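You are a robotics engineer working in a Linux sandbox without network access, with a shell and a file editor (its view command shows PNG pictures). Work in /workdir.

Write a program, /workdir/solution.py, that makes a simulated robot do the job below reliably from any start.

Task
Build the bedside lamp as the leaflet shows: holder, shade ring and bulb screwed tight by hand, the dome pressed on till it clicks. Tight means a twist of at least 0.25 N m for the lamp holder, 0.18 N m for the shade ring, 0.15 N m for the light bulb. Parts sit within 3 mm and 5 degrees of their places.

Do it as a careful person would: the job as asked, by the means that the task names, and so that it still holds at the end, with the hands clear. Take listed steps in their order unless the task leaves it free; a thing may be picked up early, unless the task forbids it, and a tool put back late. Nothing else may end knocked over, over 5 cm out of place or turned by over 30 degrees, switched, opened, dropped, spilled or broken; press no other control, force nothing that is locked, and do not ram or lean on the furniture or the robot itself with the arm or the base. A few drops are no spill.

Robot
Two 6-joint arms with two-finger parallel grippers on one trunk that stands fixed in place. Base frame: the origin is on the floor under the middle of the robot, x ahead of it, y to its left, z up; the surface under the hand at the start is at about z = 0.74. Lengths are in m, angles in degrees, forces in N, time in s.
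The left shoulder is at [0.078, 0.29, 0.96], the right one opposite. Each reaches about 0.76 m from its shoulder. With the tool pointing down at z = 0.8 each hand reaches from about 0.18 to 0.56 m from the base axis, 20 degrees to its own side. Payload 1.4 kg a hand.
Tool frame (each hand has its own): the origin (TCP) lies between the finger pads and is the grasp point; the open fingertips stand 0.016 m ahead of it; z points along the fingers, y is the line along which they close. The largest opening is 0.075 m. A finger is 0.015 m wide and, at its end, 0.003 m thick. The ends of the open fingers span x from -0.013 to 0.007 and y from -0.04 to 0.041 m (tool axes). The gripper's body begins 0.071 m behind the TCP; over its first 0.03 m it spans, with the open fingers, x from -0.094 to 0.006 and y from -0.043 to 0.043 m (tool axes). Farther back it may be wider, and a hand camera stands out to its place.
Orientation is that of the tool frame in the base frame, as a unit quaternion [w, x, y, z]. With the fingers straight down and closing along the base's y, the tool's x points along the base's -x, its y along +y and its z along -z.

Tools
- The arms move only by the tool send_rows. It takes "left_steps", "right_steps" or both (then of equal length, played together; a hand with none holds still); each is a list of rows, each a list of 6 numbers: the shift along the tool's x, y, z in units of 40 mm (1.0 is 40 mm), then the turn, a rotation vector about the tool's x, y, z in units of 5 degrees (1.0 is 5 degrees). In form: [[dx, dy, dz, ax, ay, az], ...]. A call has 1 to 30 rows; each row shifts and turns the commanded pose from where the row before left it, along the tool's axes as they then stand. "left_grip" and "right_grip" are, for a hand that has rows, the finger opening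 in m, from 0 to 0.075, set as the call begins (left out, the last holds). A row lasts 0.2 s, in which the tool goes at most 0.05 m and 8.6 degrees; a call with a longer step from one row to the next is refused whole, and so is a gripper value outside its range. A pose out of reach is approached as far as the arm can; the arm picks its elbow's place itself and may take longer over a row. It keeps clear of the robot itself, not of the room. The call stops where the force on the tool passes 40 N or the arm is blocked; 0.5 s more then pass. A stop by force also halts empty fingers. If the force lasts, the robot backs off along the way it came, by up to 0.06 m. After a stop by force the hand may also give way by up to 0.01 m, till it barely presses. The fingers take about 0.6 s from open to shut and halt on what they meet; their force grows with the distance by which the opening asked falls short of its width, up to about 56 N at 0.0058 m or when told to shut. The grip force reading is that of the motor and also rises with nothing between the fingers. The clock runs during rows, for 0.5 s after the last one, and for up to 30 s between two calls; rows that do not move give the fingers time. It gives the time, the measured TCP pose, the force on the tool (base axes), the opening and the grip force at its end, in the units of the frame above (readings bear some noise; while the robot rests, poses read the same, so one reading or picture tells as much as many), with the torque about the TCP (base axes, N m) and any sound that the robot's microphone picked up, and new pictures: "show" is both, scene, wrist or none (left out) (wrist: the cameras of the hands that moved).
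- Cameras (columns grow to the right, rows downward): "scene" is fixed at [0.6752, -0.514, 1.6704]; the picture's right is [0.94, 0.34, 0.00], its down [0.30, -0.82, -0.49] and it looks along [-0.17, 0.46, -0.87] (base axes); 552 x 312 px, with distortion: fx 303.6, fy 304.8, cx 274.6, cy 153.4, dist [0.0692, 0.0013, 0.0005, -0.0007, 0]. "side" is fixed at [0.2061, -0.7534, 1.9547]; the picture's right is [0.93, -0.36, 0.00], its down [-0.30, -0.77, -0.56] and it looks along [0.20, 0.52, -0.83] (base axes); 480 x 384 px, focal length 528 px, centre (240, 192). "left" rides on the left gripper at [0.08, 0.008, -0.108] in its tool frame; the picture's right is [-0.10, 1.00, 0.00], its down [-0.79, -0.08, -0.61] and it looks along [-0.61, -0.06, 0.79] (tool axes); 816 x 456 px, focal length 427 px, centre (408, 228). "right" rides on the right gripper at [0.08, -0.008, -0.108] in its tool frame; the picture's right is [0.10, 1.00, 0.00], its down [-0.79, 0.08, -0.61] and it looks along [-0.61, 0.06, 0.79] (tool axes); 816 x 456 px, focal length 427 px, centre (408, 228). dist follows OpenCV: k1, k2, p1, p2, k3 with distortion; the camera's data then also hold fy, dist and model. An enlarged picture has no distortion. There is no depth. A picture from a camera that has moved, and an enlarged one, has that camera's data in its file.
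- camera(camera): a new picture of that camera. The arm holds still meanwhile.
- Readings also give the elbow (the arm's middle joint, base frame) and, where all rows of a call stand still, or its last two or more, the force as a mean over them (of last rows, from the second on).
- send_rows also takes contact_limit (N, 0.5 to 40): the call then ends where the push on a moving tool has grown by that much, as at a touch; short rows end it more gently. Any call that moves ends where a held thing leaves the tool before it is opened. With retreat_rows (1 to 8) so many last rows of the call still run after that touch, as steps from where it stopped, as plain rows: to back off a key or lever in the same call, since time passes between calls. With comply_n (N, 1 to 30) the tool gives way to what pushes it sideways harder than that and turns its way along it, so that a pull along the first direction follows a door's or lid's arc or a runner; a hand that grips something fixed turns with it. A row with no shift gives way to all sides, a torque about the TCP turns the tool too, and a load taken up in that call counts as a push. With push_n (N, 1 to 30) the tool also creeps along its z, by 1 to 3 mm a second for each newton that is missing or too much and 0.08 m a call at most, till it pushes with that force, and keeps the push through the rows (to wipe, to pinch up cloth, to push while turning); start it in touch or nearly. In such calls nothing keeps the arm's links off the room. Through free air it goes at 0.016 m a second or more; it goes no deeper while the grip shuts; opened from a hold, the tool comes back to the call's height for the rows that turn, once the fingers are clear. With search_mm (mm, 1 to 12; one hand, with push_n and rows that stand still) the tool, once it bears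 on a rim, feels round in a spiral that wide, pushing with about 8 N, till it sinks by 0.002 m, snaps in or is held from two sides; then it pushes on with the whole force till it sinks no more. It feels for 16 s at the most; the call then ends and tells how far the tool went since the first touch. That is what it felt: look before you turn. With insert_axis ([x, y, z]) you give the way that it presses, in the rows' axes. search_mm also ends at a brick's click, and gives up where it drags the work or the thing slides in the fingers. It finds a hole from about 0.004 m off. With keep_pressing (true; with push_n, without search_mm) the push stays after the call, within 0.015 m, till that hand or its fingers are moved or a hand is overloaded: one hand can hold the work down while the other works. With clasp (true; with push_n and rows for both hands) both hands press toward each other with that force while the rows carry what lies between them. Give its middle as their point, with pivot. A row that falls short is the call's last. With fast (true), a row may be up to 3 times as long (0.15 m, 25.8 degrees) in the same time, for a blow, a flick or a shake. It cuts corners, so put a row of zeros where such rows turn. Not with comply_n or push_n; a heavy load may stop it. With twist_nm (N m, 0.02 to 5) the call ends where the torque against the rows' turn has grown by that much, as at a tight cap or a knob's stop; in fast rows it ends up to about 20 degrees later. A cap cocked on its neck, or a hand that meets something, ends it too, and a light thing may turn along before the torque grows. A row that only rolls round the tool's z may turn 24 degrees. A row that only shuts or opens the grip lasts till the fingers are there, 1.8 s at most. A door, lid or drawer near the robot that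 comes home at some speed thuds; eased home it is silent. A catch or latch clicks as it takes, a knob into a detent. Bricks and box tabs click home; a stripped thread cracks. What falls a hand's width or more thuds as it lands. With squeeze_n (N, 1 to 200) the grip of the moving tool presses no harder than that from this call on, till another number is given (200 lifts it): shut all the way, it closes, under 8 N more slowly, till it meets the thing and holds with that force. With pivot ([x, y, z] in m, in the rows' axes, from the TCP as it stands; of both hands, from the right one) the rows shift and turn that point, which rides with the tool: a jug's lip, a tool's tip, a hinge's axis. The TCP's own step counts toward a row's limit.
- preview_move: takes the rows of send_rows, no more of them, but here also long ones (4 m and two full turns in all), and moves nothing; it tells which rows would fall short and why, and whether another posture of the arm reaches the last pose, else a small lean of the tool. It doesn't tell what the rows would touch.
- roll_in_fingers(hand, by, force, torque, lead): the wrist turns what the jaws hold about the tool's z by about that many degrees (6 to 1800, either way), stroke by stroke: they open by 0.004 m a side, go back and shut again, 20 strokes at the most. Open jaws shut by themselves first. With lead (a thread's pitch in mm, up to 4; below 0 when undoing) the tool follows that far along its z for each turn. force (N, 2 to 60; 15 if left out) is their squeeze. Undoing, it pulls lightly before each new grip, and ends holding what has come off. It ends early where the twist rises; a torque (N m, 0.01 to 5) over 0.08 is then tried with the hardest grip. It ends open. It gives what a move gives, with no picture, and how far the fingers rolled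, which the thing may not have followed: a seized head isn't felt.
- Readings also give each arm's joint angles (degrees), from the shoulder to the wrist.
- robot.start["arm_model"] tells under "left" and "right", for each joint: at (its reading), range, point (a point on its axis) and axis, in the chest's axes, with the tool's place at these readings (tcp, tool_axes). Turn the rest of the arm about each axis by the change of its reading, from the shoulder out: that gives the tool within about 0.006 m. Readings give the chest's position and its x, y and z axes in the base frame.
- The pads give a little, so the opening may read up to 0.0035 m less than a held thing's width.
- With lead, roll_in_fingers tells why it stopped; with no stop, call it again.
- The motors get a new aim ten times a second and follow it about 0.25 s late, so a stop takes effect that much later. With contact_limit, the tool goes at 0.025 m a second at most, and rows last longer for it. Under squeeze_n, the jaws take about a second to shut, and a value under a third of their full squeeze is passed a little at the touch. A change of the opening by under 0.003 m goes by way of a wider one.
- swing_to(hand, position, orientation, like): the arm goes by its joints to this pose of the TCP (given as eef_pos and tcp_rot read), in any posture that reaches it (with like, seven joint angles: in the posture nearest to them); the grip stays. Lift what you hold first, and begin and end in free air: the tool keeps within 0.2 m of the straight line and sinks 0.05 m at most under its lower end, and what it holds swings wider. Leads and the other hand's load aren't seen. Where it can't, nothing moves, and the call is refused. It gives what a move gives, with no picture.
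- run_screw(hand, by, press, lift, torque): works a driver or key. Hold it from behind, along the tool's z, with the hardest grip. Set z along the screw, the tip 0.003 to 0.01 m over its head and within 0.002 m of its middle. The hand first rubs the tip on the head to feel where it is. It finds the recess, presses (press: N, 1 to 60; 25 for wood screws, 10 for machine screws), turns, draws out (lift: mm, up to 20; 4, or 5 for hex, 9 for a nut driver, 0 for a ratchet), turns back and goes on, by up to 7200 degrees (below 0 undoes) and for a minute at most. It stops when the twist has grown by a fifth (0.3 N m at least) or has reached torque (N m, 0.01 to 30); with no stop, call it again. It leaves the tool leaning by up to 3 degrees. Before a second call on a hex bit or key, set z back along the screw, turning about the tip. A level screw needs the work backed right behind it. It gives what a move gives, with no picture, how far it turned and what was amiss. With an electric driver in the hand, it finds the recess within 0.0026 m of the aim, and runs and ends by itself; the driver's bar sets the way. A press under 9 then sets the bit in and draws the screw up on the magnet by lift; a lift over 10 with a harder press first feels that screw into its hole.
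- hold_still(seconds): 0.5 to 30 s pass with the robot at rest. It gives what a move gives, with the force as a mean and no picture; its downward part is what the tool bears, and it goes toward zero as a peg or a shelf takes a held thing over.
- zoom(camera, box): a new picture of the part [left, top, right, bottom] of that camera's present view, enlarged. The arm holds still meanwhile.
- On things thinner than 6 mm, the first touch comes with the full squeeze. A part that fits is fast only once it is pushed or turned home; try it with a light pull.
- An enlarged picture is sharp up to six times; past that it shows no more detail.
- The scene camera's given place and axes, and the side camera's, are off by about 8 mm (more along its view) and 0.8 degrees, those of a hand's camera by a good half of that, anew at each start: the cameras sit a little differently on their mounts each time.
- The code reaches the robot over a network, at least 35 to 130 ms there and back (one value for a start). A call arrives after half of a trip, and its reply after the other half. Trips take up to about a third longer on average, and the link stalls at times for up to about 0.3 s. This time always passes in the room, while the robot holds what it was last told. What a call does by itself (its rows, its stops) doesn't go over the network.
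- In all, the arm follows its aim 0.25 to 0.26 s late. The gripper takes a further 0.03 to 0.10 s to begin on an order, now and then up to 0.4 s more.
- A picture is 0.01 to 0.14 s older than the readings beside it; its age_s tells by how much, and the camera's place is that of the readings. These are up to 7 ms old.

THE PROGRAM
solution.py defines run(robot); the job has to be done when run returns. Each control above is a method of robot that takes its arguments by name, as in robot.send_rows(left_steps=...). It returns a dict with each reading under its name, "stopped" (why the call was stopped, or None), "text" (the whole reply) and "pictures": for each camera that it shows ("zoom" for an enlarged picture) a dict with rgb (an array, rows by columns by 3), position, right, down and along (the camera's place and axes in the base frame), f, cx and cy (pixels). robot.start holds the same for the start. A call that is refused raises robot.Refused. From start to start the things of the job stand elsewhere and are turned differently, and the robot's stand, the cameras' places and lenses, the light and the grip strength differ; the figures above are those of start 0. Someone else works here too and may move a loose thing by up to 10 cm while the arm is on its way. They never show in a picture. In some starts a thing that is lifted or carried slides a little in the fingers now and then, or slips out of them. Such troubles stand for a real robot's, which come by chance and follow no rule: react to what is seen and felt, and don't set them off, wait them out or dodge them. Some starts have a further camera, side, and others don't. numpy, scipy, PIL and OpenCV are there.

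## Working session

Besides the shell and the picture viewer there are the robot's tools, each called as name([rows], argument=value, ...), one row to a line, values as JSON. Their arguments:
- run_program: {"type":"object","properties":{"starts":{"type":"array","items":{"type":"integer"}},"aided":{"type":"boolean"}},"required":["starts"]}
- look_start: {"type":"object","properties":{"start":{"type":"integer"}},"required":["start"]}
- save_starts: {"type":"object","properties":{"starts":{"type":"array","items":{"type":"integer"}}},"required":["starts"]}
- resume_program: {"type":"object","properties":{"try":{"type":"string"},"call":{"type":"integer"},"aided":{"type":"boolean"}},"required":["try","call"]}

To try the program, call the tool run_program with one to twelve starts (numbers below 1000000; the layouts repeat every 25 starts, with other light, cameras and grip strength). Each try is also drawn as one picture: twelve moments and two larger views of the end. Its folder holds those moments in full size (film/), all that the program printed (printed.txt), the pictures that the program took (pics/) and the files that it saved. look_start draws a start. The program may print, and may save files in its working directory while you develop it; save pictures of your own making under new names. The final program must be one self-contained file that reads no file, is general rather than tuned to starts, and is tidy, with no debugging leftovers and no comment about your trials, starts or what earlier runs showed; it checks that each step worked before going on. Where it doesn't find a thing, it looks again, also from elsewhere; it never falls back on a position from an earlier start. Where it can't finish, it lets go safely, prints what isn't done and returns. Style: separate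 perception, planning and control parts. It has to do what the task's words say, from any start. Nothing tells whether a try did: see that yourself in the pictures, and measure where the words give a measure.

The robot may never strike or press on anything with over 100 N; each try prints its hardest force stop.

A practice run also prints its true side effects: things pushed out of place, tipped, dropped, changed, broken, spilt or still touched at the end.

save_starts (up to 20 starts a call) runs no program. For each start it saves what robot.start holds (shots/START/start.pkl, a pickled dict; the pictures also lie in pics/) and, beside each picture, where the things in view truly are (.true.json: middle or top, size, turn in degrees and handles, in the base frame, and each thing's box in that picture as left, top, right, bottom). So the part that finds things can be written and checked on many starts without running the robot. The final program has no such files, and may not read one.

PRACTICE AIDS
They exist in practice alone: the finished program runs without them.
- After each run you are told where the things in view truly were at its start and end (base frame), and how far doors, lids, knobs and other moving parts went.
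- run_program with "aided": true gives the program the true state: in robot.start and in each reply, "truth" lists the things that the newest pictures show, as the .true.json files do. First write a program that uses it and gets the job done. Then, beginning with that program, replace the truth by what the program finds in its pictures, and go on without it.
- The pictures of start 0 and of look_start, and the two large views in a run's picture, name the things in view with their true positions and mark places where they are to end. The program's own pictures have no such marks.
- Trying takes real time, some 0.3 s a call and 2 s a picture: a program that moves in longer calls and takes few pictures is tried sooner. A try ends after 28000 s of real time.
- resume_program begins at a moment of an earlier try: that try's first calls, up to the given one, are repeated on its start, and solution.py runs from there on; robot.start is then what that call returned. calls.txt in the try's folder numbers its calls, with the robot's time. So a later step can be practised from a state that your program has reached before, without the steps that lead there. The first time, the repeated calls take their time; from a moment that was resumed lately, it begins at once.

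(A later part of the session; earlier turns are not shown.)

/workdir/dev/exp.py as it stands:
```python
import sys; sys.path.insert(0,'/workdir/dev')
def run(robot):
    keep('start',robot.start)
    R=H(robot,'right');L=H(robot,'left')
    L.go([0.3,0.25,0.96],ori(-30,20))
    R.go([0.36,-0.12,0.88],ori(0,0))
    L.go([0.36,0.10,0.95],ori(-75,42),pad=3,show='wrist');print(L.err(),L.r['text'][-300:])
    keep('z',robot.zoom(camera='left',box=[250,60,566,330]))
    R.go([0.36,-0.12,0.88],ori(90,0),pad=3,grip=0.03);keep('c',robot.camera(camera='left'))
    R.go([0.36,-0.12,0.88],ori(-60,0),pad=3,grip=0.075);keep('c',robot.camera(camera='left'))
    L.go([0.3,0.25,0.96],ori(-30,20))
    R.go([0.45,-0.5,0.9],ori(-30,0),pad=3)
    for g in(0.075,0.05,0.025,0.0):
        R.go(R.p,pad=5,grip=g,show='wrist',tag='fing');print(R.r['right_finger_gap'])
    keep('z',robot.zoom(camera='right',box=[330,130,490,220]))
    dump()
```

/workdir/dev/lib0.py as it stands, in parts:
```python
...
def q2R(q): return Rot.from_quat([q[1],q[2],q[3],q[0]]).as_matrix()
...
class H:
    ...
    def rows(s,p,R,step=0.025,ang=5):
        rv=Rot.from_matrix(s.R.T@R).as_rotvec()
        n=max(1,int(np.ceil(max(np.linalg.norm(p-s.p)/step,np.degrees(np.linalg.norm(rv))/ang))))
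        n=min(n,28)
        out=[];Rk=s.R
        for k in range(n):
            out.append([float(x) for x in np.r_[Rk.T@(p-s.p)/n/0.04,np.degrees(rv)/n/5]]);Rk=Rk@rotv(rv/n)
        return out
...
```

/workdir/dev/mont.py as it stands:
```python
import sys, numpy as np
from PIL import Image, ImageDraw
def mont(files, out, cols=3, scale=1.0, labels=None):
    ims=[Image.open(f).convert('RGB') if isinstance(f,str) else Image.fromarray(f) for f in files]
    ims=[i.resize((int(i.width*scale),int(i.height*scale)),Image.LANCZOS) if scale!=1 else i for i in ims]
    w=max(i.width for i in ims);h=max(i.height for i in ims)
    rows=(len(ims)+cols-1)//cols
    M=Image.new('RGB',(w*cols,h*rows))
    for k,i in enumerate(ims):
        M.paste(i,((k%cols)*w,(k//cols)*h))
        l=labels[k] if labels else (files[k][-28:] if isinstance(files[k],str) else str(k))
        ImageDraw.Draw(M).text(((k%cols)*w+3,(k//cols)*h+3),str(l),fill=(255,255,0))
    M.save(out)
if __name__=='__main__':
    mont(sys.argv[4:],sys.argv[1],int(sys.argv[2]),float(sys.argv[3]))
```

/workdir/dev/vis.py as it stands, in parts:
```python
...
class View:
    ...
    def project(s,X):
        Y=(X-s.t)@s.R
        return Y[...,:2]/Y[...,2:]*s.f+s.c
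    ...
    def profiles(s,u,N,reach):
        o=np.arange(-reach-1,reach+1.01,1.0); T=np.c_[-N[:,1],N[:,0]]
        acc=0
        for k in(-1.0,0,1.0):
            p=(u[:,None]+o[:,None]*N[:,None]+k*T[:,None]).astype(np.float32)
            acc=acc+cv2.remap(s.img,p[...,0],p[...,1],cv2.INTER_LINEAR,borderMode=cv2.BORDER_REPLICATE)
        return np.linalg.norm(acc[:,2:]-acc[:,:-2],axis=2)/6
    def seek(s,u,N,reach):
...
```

View /workdir/view/a.png

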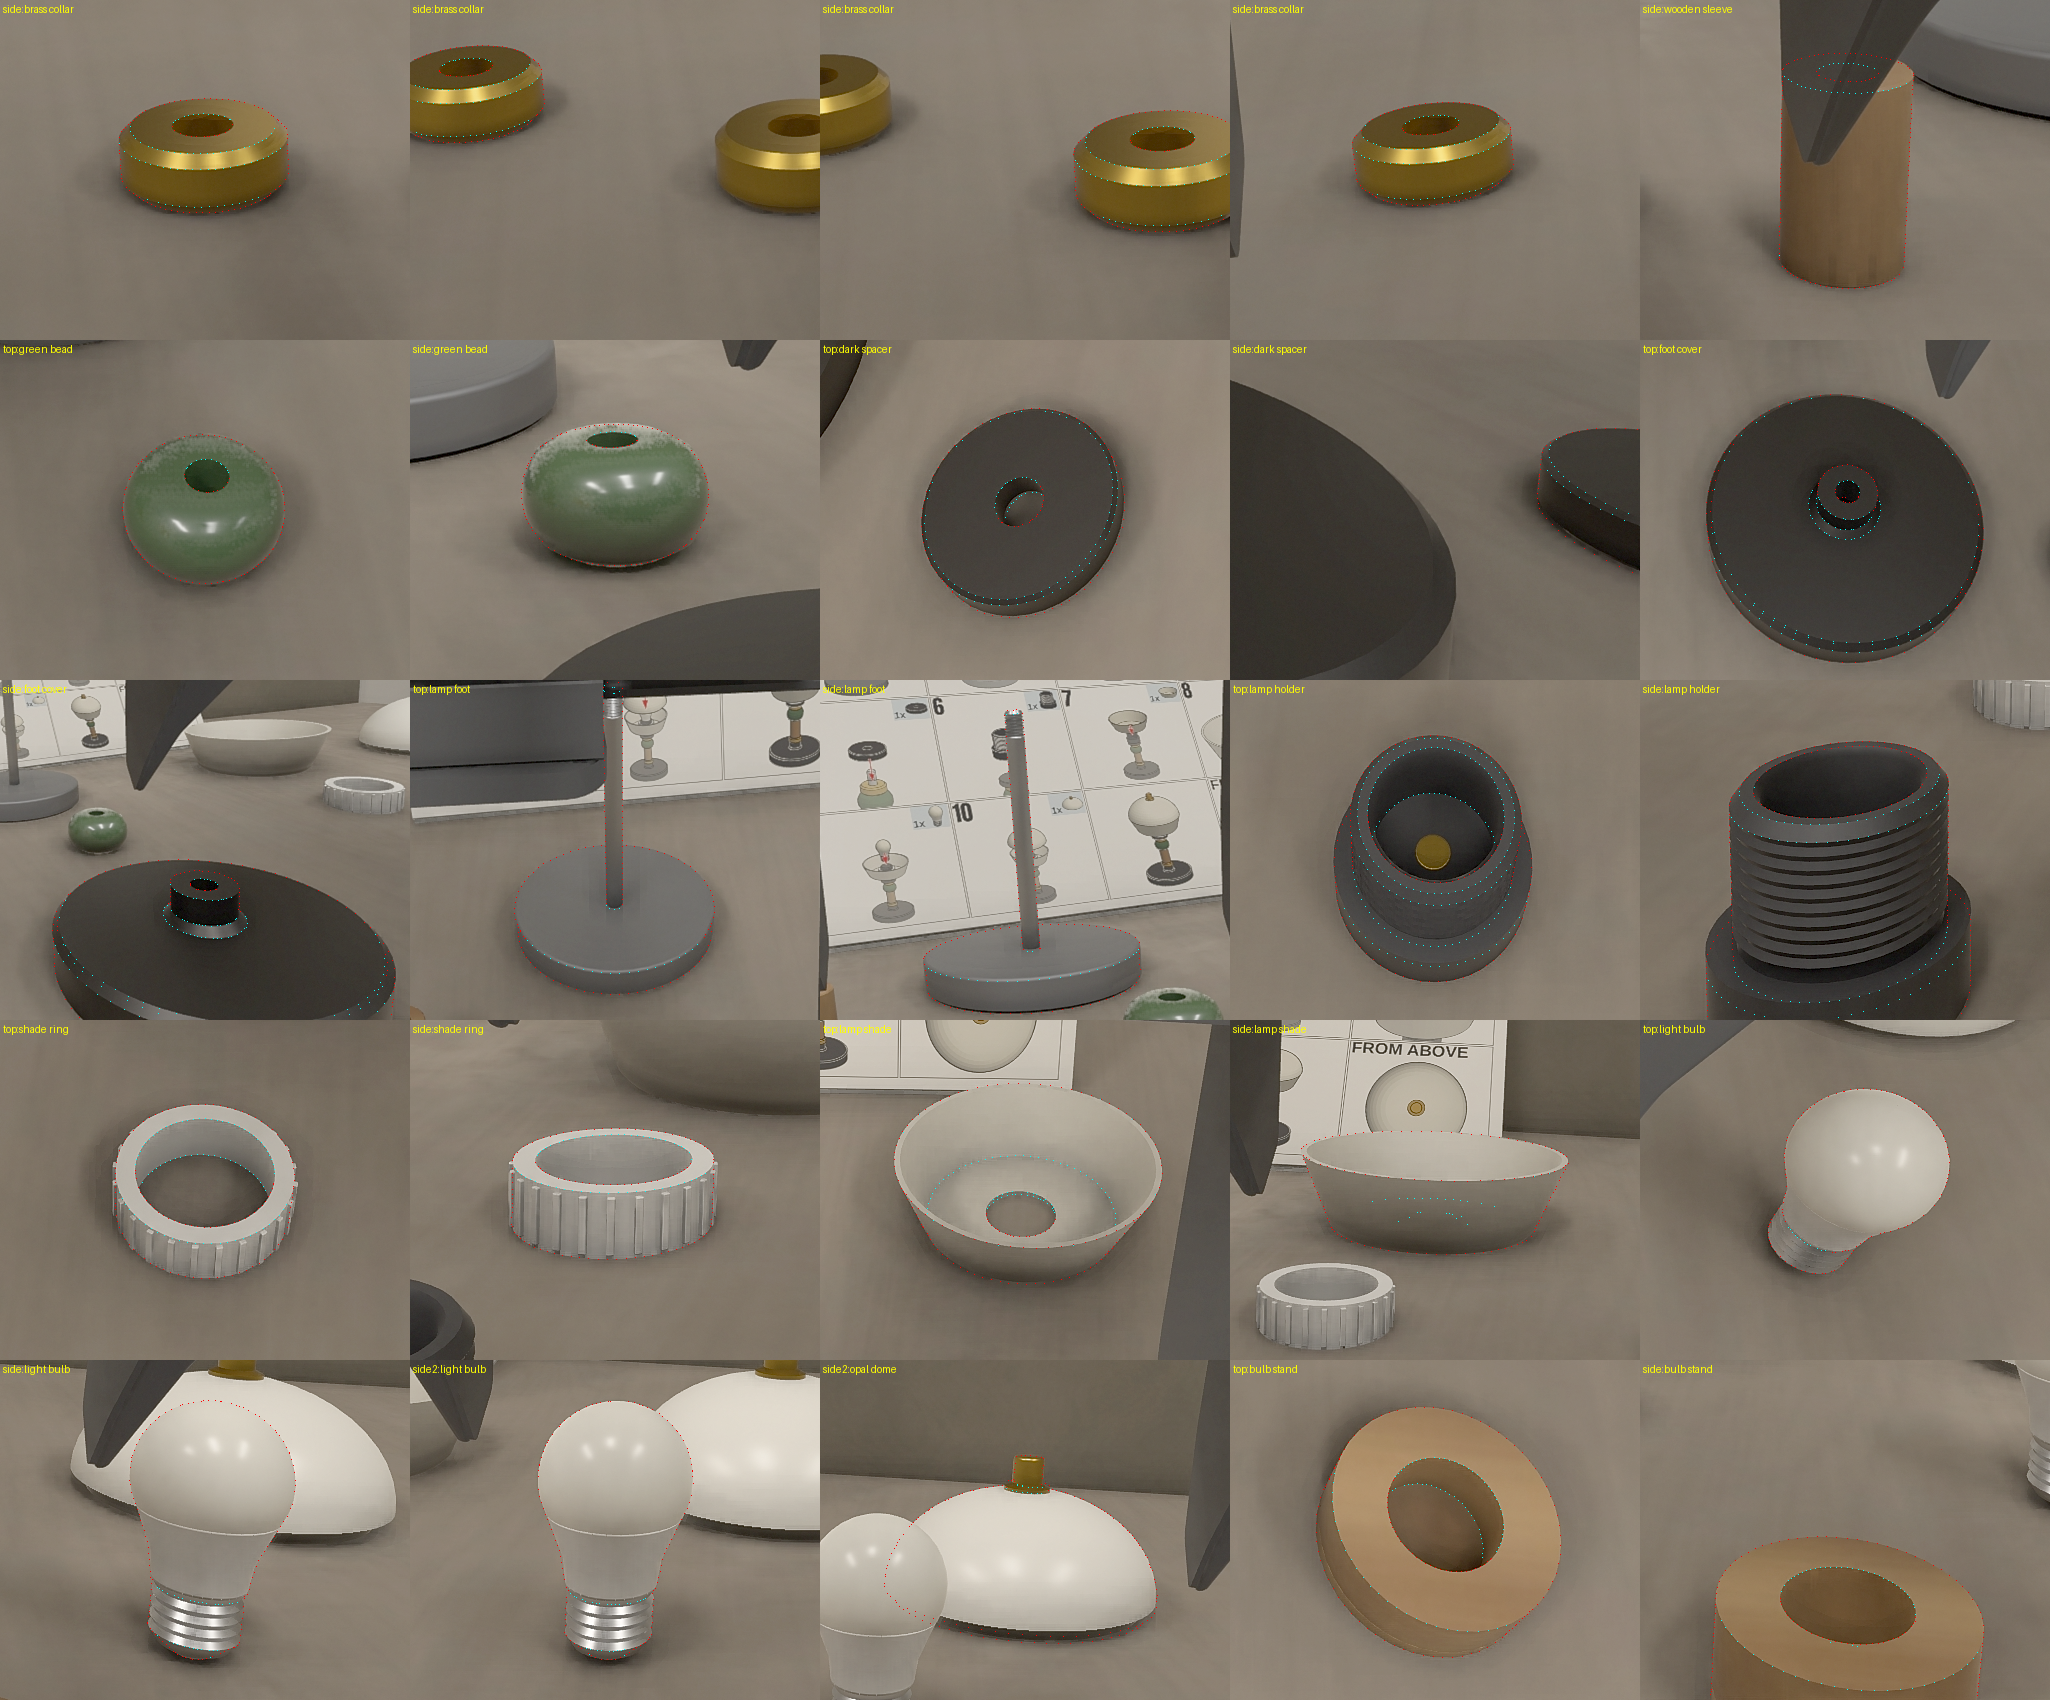

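```bash
cd /workdir; sed -i 's/n=min(n,28)/n=min(n,24)/' dev/lib0.py; cat dev/lib0.py dev/exp.py > solution.py
```

```text
(no output)
```

run_program(starts=[0], aided=true)

```text
start 0: the program ran to its end; ended at 34 s after 15 calls; force stops 0; side effects: none; picture: runs/011_start0/film.png
truly, at the start (base frame, m): lamp foot middle [0.622, 0.121, 0.811], turned 14.0 degrees; foot cover middle [0.36, 0.1, 0.757], turned 83.0 degrees; brass collar middle [0.552, 0.283, 0.745], turned -154.0 degrees; wooden sleeve middle [0.516, 0.233, 0.76], turned 163.0 degrees; green bead middle [0.494, 0.093, 0.752], turned 42.0 degrees; brass collar middle [0.597, 0.344, 0.745], turned -72.0 degrees; dark spacer middle [0.328, -0.015, 0.745], turned 16.0 degrees; lamp shade middle [0.644, -0.146, 0.76], turned -93.0 degrees; lamp holder middle [0.339, -0.125, 0.762], turned -37.0 degrees; shade ring middle [0.494, -0.125, 0.748], turned -123.0 degrees; light bulb middle [0.451, -0.297, 0.778], turned 32.0 degrees; opal dome middle [0.621, -0.361, 0.778], turned 13.0 degrees; bulb stand middle [0.345, -0.22, 0.751], turned -90.0 degrees
truly, at the end (base frame, m): lamp foot middle [0.622, 0.121, 0.811], turned 14.0 degrees; foot cover middle [0.36, 0.1, 0.757], turned 83.0 degrees; brass collar middle [0.552, 0.283, 0.745], turned -154.0 degrees; wooden sleeve middle [0.516, 0.233, 0.76], turned 163.0 degrees; green bead middle [0.494, 0.093, 0.752], turned 42.0 degrees; brass collar middle [0.597, 0.344, 0.745], turned -72.0 degrees; dark spacer middle [0.328, -0.015, 0.745], turned 16.0 degrees; lamp shade middle [0.644, -0.146, 0.76], turned -93.0 degrees; lamp holder middle [0.339, -0.125, 0.762], turned -37.0 degrees; shade ring middle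 [0.494, -0.125, 0.748], turned -123.0 degrees; light bulb middle [0.451, -0.297, 0.778], turned 32.0 degrees; opal dome middle [0.621, -0.361, 0.778], turned 13.0 degrees; bulb stand middle [0.345, -0.22, 0.751], turned -90.0 degrees
err mm [-4.3  7.3 -4.5] deg [0.8 0.7 1.2] F [-2.6, 1.3, -0.8] t 7.6  gap: 0.0752
right_grip_force: 0.0
right_joint angles: [28.0, 27.7, 0.0, 91.2, 60.4, 89.5, 28.0]
right_elbow: [0.1851, -0.2326, 1.1946]
left joints allow a turn about the tool's z of: [70.0, -170.0]
chest position: [0.0001, 0.0001, 0.96]
chest axes: [[1.0, 0.0, 0.0], [0.0, 1.0, 0.0], [0.0, 0.0, 1.0]]
0.0753
0.0501
0.025
0.0002
```

```bash
cd /workdir; rm view/a.png; python3 - <<'E'
import sys; sys.path.insert(0,'dev')
from mont import mont
import pickle, numpy as np
L=pickle.load(open('runs/011_start0/log.pkl','rb'))
ims=[];lab=[]
for t,r in L[1:]:
    if t!='cmd' and r.get('pictures'):
        im=list(r['pictures'].values())[0]['rgb'][::-1,::-1,:].astype(float)
        ims.append((255*(im/255)**0.55).astype(np.uint8));lab.append(t)
mont([ims[i] for i in(1,2,3,5,7,8)],'view/a.png',2,1)
E
```

```text
(no output)
```

View /workdir/view/a.png

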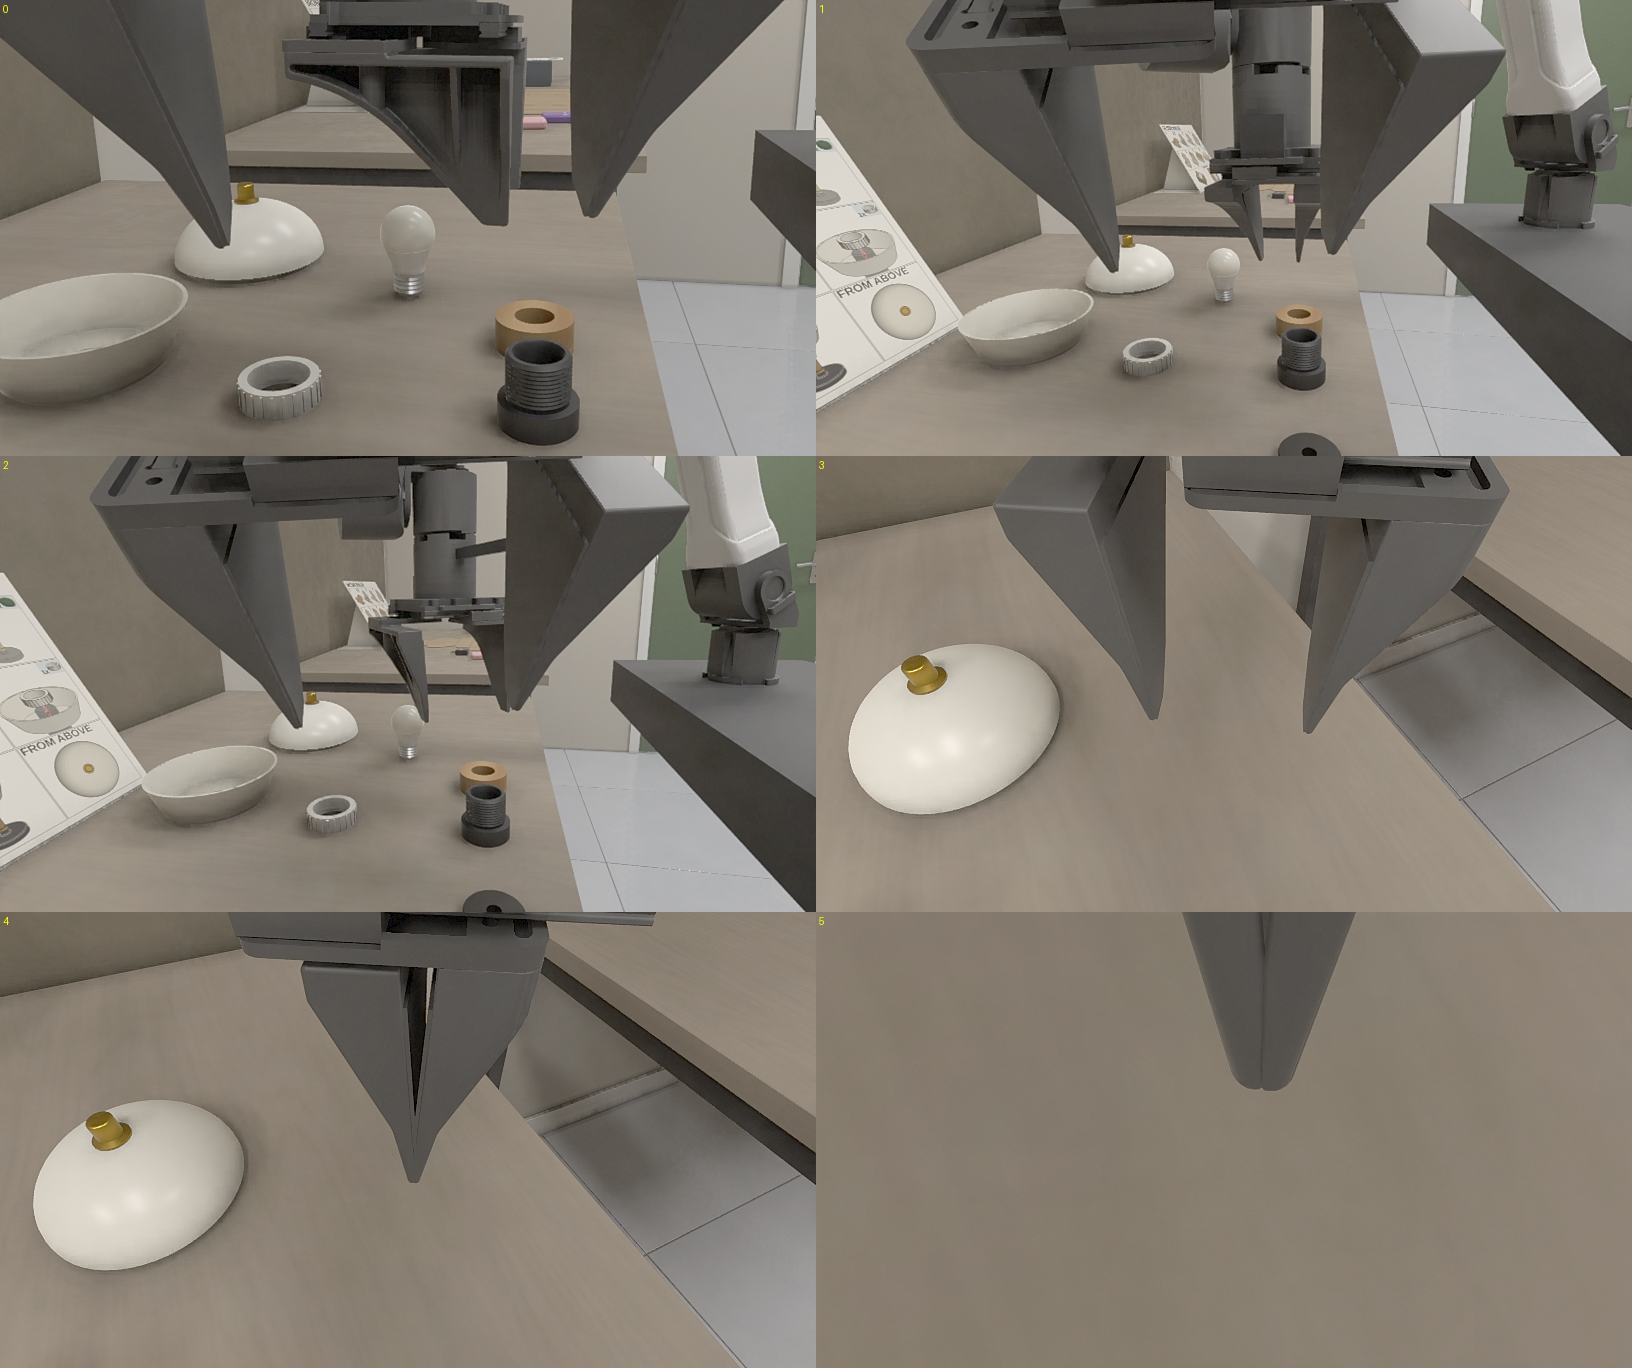

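```bash
cd /workdir; cat > dev/fing.py <<'E'
import sys; sys.path.insert(0,'/workdir/dev')
from vis import *
from lib0 import q2R
import pickle
from mont import mont
np.set_printoptions(linewidth=200,suppress=True,precision=1)
# vertices: x, y(from pad), z  mm
V=np.array([[6,20,-58],[6,6.0,-8],[6,2.5,15],[6,0,16],[-6,0,16],[-40,1.5,-35],[6,0,-8],[6,5,-58]],float)
E=[(0,1),(1,2),(2,3),(4,5),(3,6),(6,7)]
obs=[]
def add(r,side,grp):
    v=View(r['pictures'][side]);p,R=np.array(r[side+'_eef_pos']),q2R(r[side+'_tcp_rot'])
    v.t=np.array([0.08,0.008 if side=='left' else -0.008,-0.108]);v.R=R.T@v.R
    obs.append((v,r[side+'_finger_gap'],grp,side))
L=pickle.load(open('/workdir/runs/011_start0/log.pkl','rb'))
for t,r in L:
    if t=='fing': add(r,'right',0)
g=1
for s in range(1,25):
    d=pickle.load(open(f'/workdir/shots/{s}/start.pkl','rb'))
    for side in('left','right'): add(d,side,g);g+=1
print('nominal',[np.round(np.mean([o[0].R for o in obs if o[3]==sd],0).T,4).tolist() for sd in('left','right')])
mt=np.zeros((g,3))
def pts(V,gap,edges):
    X=[];T=[];W=[]
    for sg in(1,-1):
        for a,b in edges:
            if (a,b)==(4,5) and gap<0.04: continue
            if (a,b) in((3,6),) and gap<0.01: continue
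            n=max(2,int(np.linalg.norm(V[a]-V[b])/1.5))
            for t in (np.arange(n)+0.5)/n:
                X.append((V[a]*(1-t)+V[b]*t+[0,gap*500,0])*[1,sg,1]/1000);T.append((V[b]-V[a])*[1,sg,1])
                w=np.zeros((len(V),3));w[a]=(1-t)*np.array([1,sg,1]);w[b]=t*np.array([1,sg,1]);W.append(w)
    return np.array(X),np.array(T),np.array(W)
def geom(v,X,T):
    N=(np.cross(T,X-v.t)@v.R)[:,:2];N/=np.linalg.norm(N,axis=1)[:,None]
    Y=(X-v.t)@v.R;a=np.c_[N,-(N*Y[:,:2]).sum(1)/Y[:,2]]*v.f/Y[:,2:]@v.R.T
    return v.project(X),N,a
def coarse(v,gap):
    X,T,_=pts(V,gap,E[:4]);u,N,a=geom(v,X,T);G=np.minimum(v.profiles(u,N,60),0.1);G=cv2.GaussianBlur(G,(9,1),2)
    r=np.arange(-12,12.1,1.0);D=np.array(np.meshgrid(r,r,r)).reshape(3,-1).T/1000
    j=np.clip((D@a.T).round().astype(int)+60,0,120)
    return D[G[np.arange(len(X)),j].sum(1).argmax()]
for o in obs:
    if o[2]>0 or o[1]>0.07: mt[o[2]]=coarse(o[0],o[1])
V0=V.copy()
for rnd,reach in enumerate((14,12,10,8,6,5,4,3,3,2,2,2)):
    nv=V.size;n=nv+3*g;H=np.zeros((n,n));b=np.zeros(n);inl=[]
    for v,gap,grp,side in obs:
        if grp and rnd in(2,4): mt[grp]=coarse(v,gap)
        X,T,W=pts(V,gap,E if rnd>3 else E[:4]);X=X+mt[grp];u,N,a=geom(v,X,T);off,gr=v.seek(u,N,reach)
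        J=np.zeros((len(X),n));J[:,:nv]=(W*a[:,None]).reshape(len(X),-1)/1000;J[:,nv+3*grp:nv+3*grp+3]=a/1000
        w=np.clip(gr/0.04,0,1)**2/(1+(off/(0.4*reach))**2)**2*(8 if grp==0 else 1)
        H+=J.T@(J*w[:,None]);b+=J.T@(w*off);inl.append((np.abs(off)<1).mean())
    Pm=np.diag([0.3]*nv+[0.15]*3*g);x=np.linalg.solve(H+Pm,b+Pm@np.r_[(V0-V).ravel(),-mt.ravel()*1000])
    V+=x[:nv].reshape(-1,3);mt+=x[nv:].reshape(-1,3)/1000
print(V.tolist());print('mount mean',mt.mean(0)*1000,'sd',mt.std(0)*1000,'max',np.abs(mt).max(0)*1000,mt[0]*1000);print(np.round(inl,2).tolist())
ims=[]
for v,gap,grp,side in [obs[i] for i in(0,3,4,9)]:
    im=(255*(v.rgb/255)**0.55).astype(np.uint8);X,T,W=pts(V,gap,E)
    for p in v.project(X+mt[grp]).round().astype(int):
        if 0<=p[1]<456: im[p[1],p[0]]=(255,0,0)
    ims.append(im[140:].copy())
mont(ims,'/workdir/view/a.png',2)
E
rm -f view/a.png; python3 dev/fing.py | sed -E 's/([0-9]\.[0-9]{4})[0-9]+/\1/g'
```

```text
nominal [[[-0.0973, 0.9953, -0.0001], [-0.787, -0.077, -0.6121], [-0.6092, -0.0595, 0.7908]], [[0.0974, 0.9952, -0.0004], [-0.7872, 0.0768, -0.6119], [-0.6089, 0.0599, 0.791]]]
[[8.4491, 23.1925, -56.6901], [7.8169, 6.0807, -13.8272], [7.6958, 1.9566, 9.8100], [4.8426, 1.1606, 12.7220], [-3.4917, -1.2938, 13.7136], [-43.7140, 0.9494, -31.7357], [6.4880, -0.1013, -8.7842], [6.8382, 4.3894, -58.0496]]
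mount mean [ 0.2 -0.4 -0.5] sd [3.6 2.7 4.2] max [ 8.8  7.1 10.3] [-3.2 -2.6  1.3]
[0.69, 0.58, 0.31, 0.63, 0.79, 0.8, 0.78, 0.82, 0.76, 0.7, 0.81, 0.76, 0.67, 0.78, 0.81, 0.78, 0.68, 0.78, 0.71, 0.61, 0.74, 0.77, 0.78, 0.77, 0.78, 0.65, 0.79, 0.81, 0.77, 0.68, 0.76, 0.78, 0.83, 0.72, 0.74, 0.73, 0.76, 0.82, 0.83, 0.75, 0.81, 0.85, 0.81, 0.84, 0.77, 0.72, 0.77, 0.84, 0.7, 0.69, 0.79, 0.76]
```

View /workdir/view/a.png

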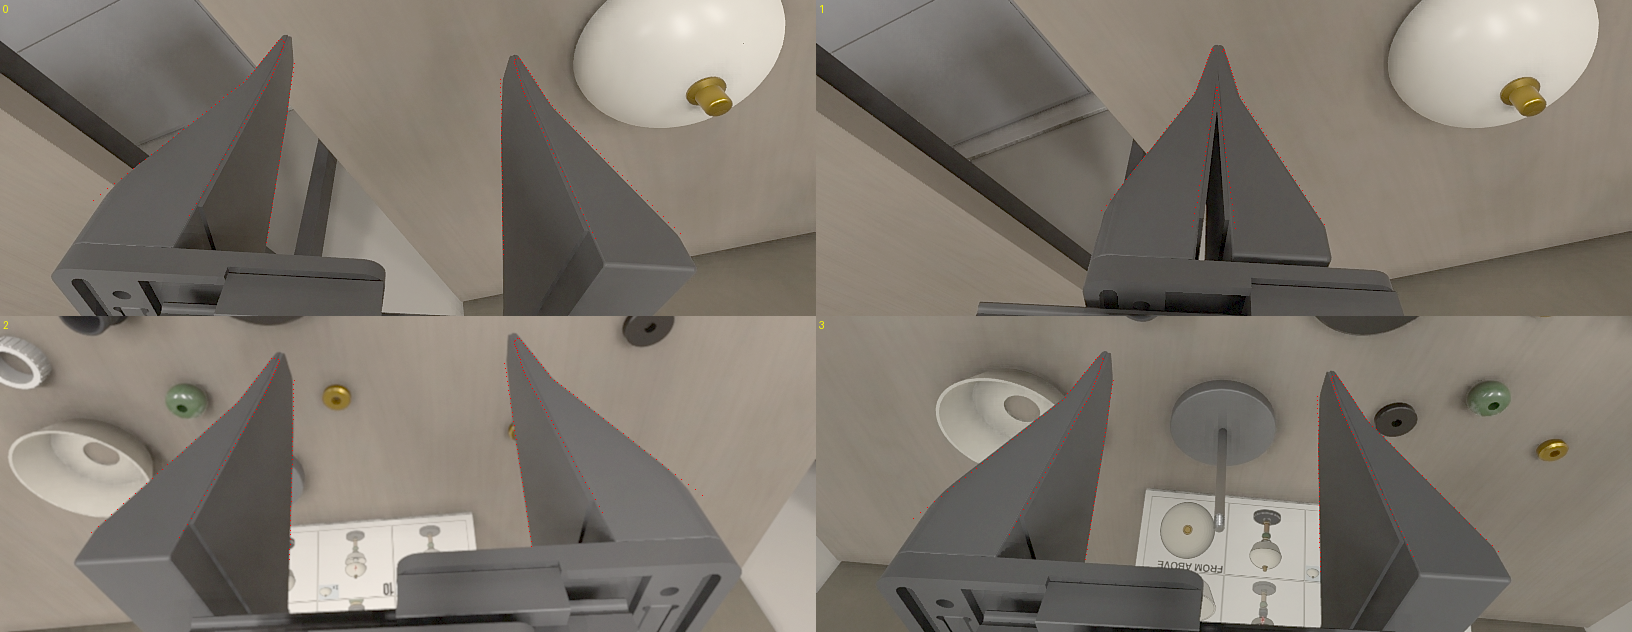

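```bash
cd /workdir; ls; ls dev runs; wc -l dev/*.py
```

```text
dev
pics
runs
shots
solution.py
start0
view
dev:
__pycache__
an1.py
an2.py
an3.py
exp.py
fing.py
fitprof.py
kin.py
lib0.py
mont.py
truth.py
vis.py

runs:
003_start0
004_start0
005_start1
005_start10
005_start11
005_start12
005_start2
005_start3
005_start4
005_start5
005_start6
005_start7
005_start8
005_start9
006_start0
007_start0
008_start0
009_start12
009_start6
010_start0
011_start0
   16 dev/an1.py
   17 dev/an2.py
   29 dev/an3.py
   16 dev/exp.py
   64 dev/fing.py
   69 dev/fitprof.py
   42 dev/kin.py
   36 dev/lib0.py
   15 dev/mont.py
    7 dev/truth.py
  147 dev/vis.py
  458 total
```

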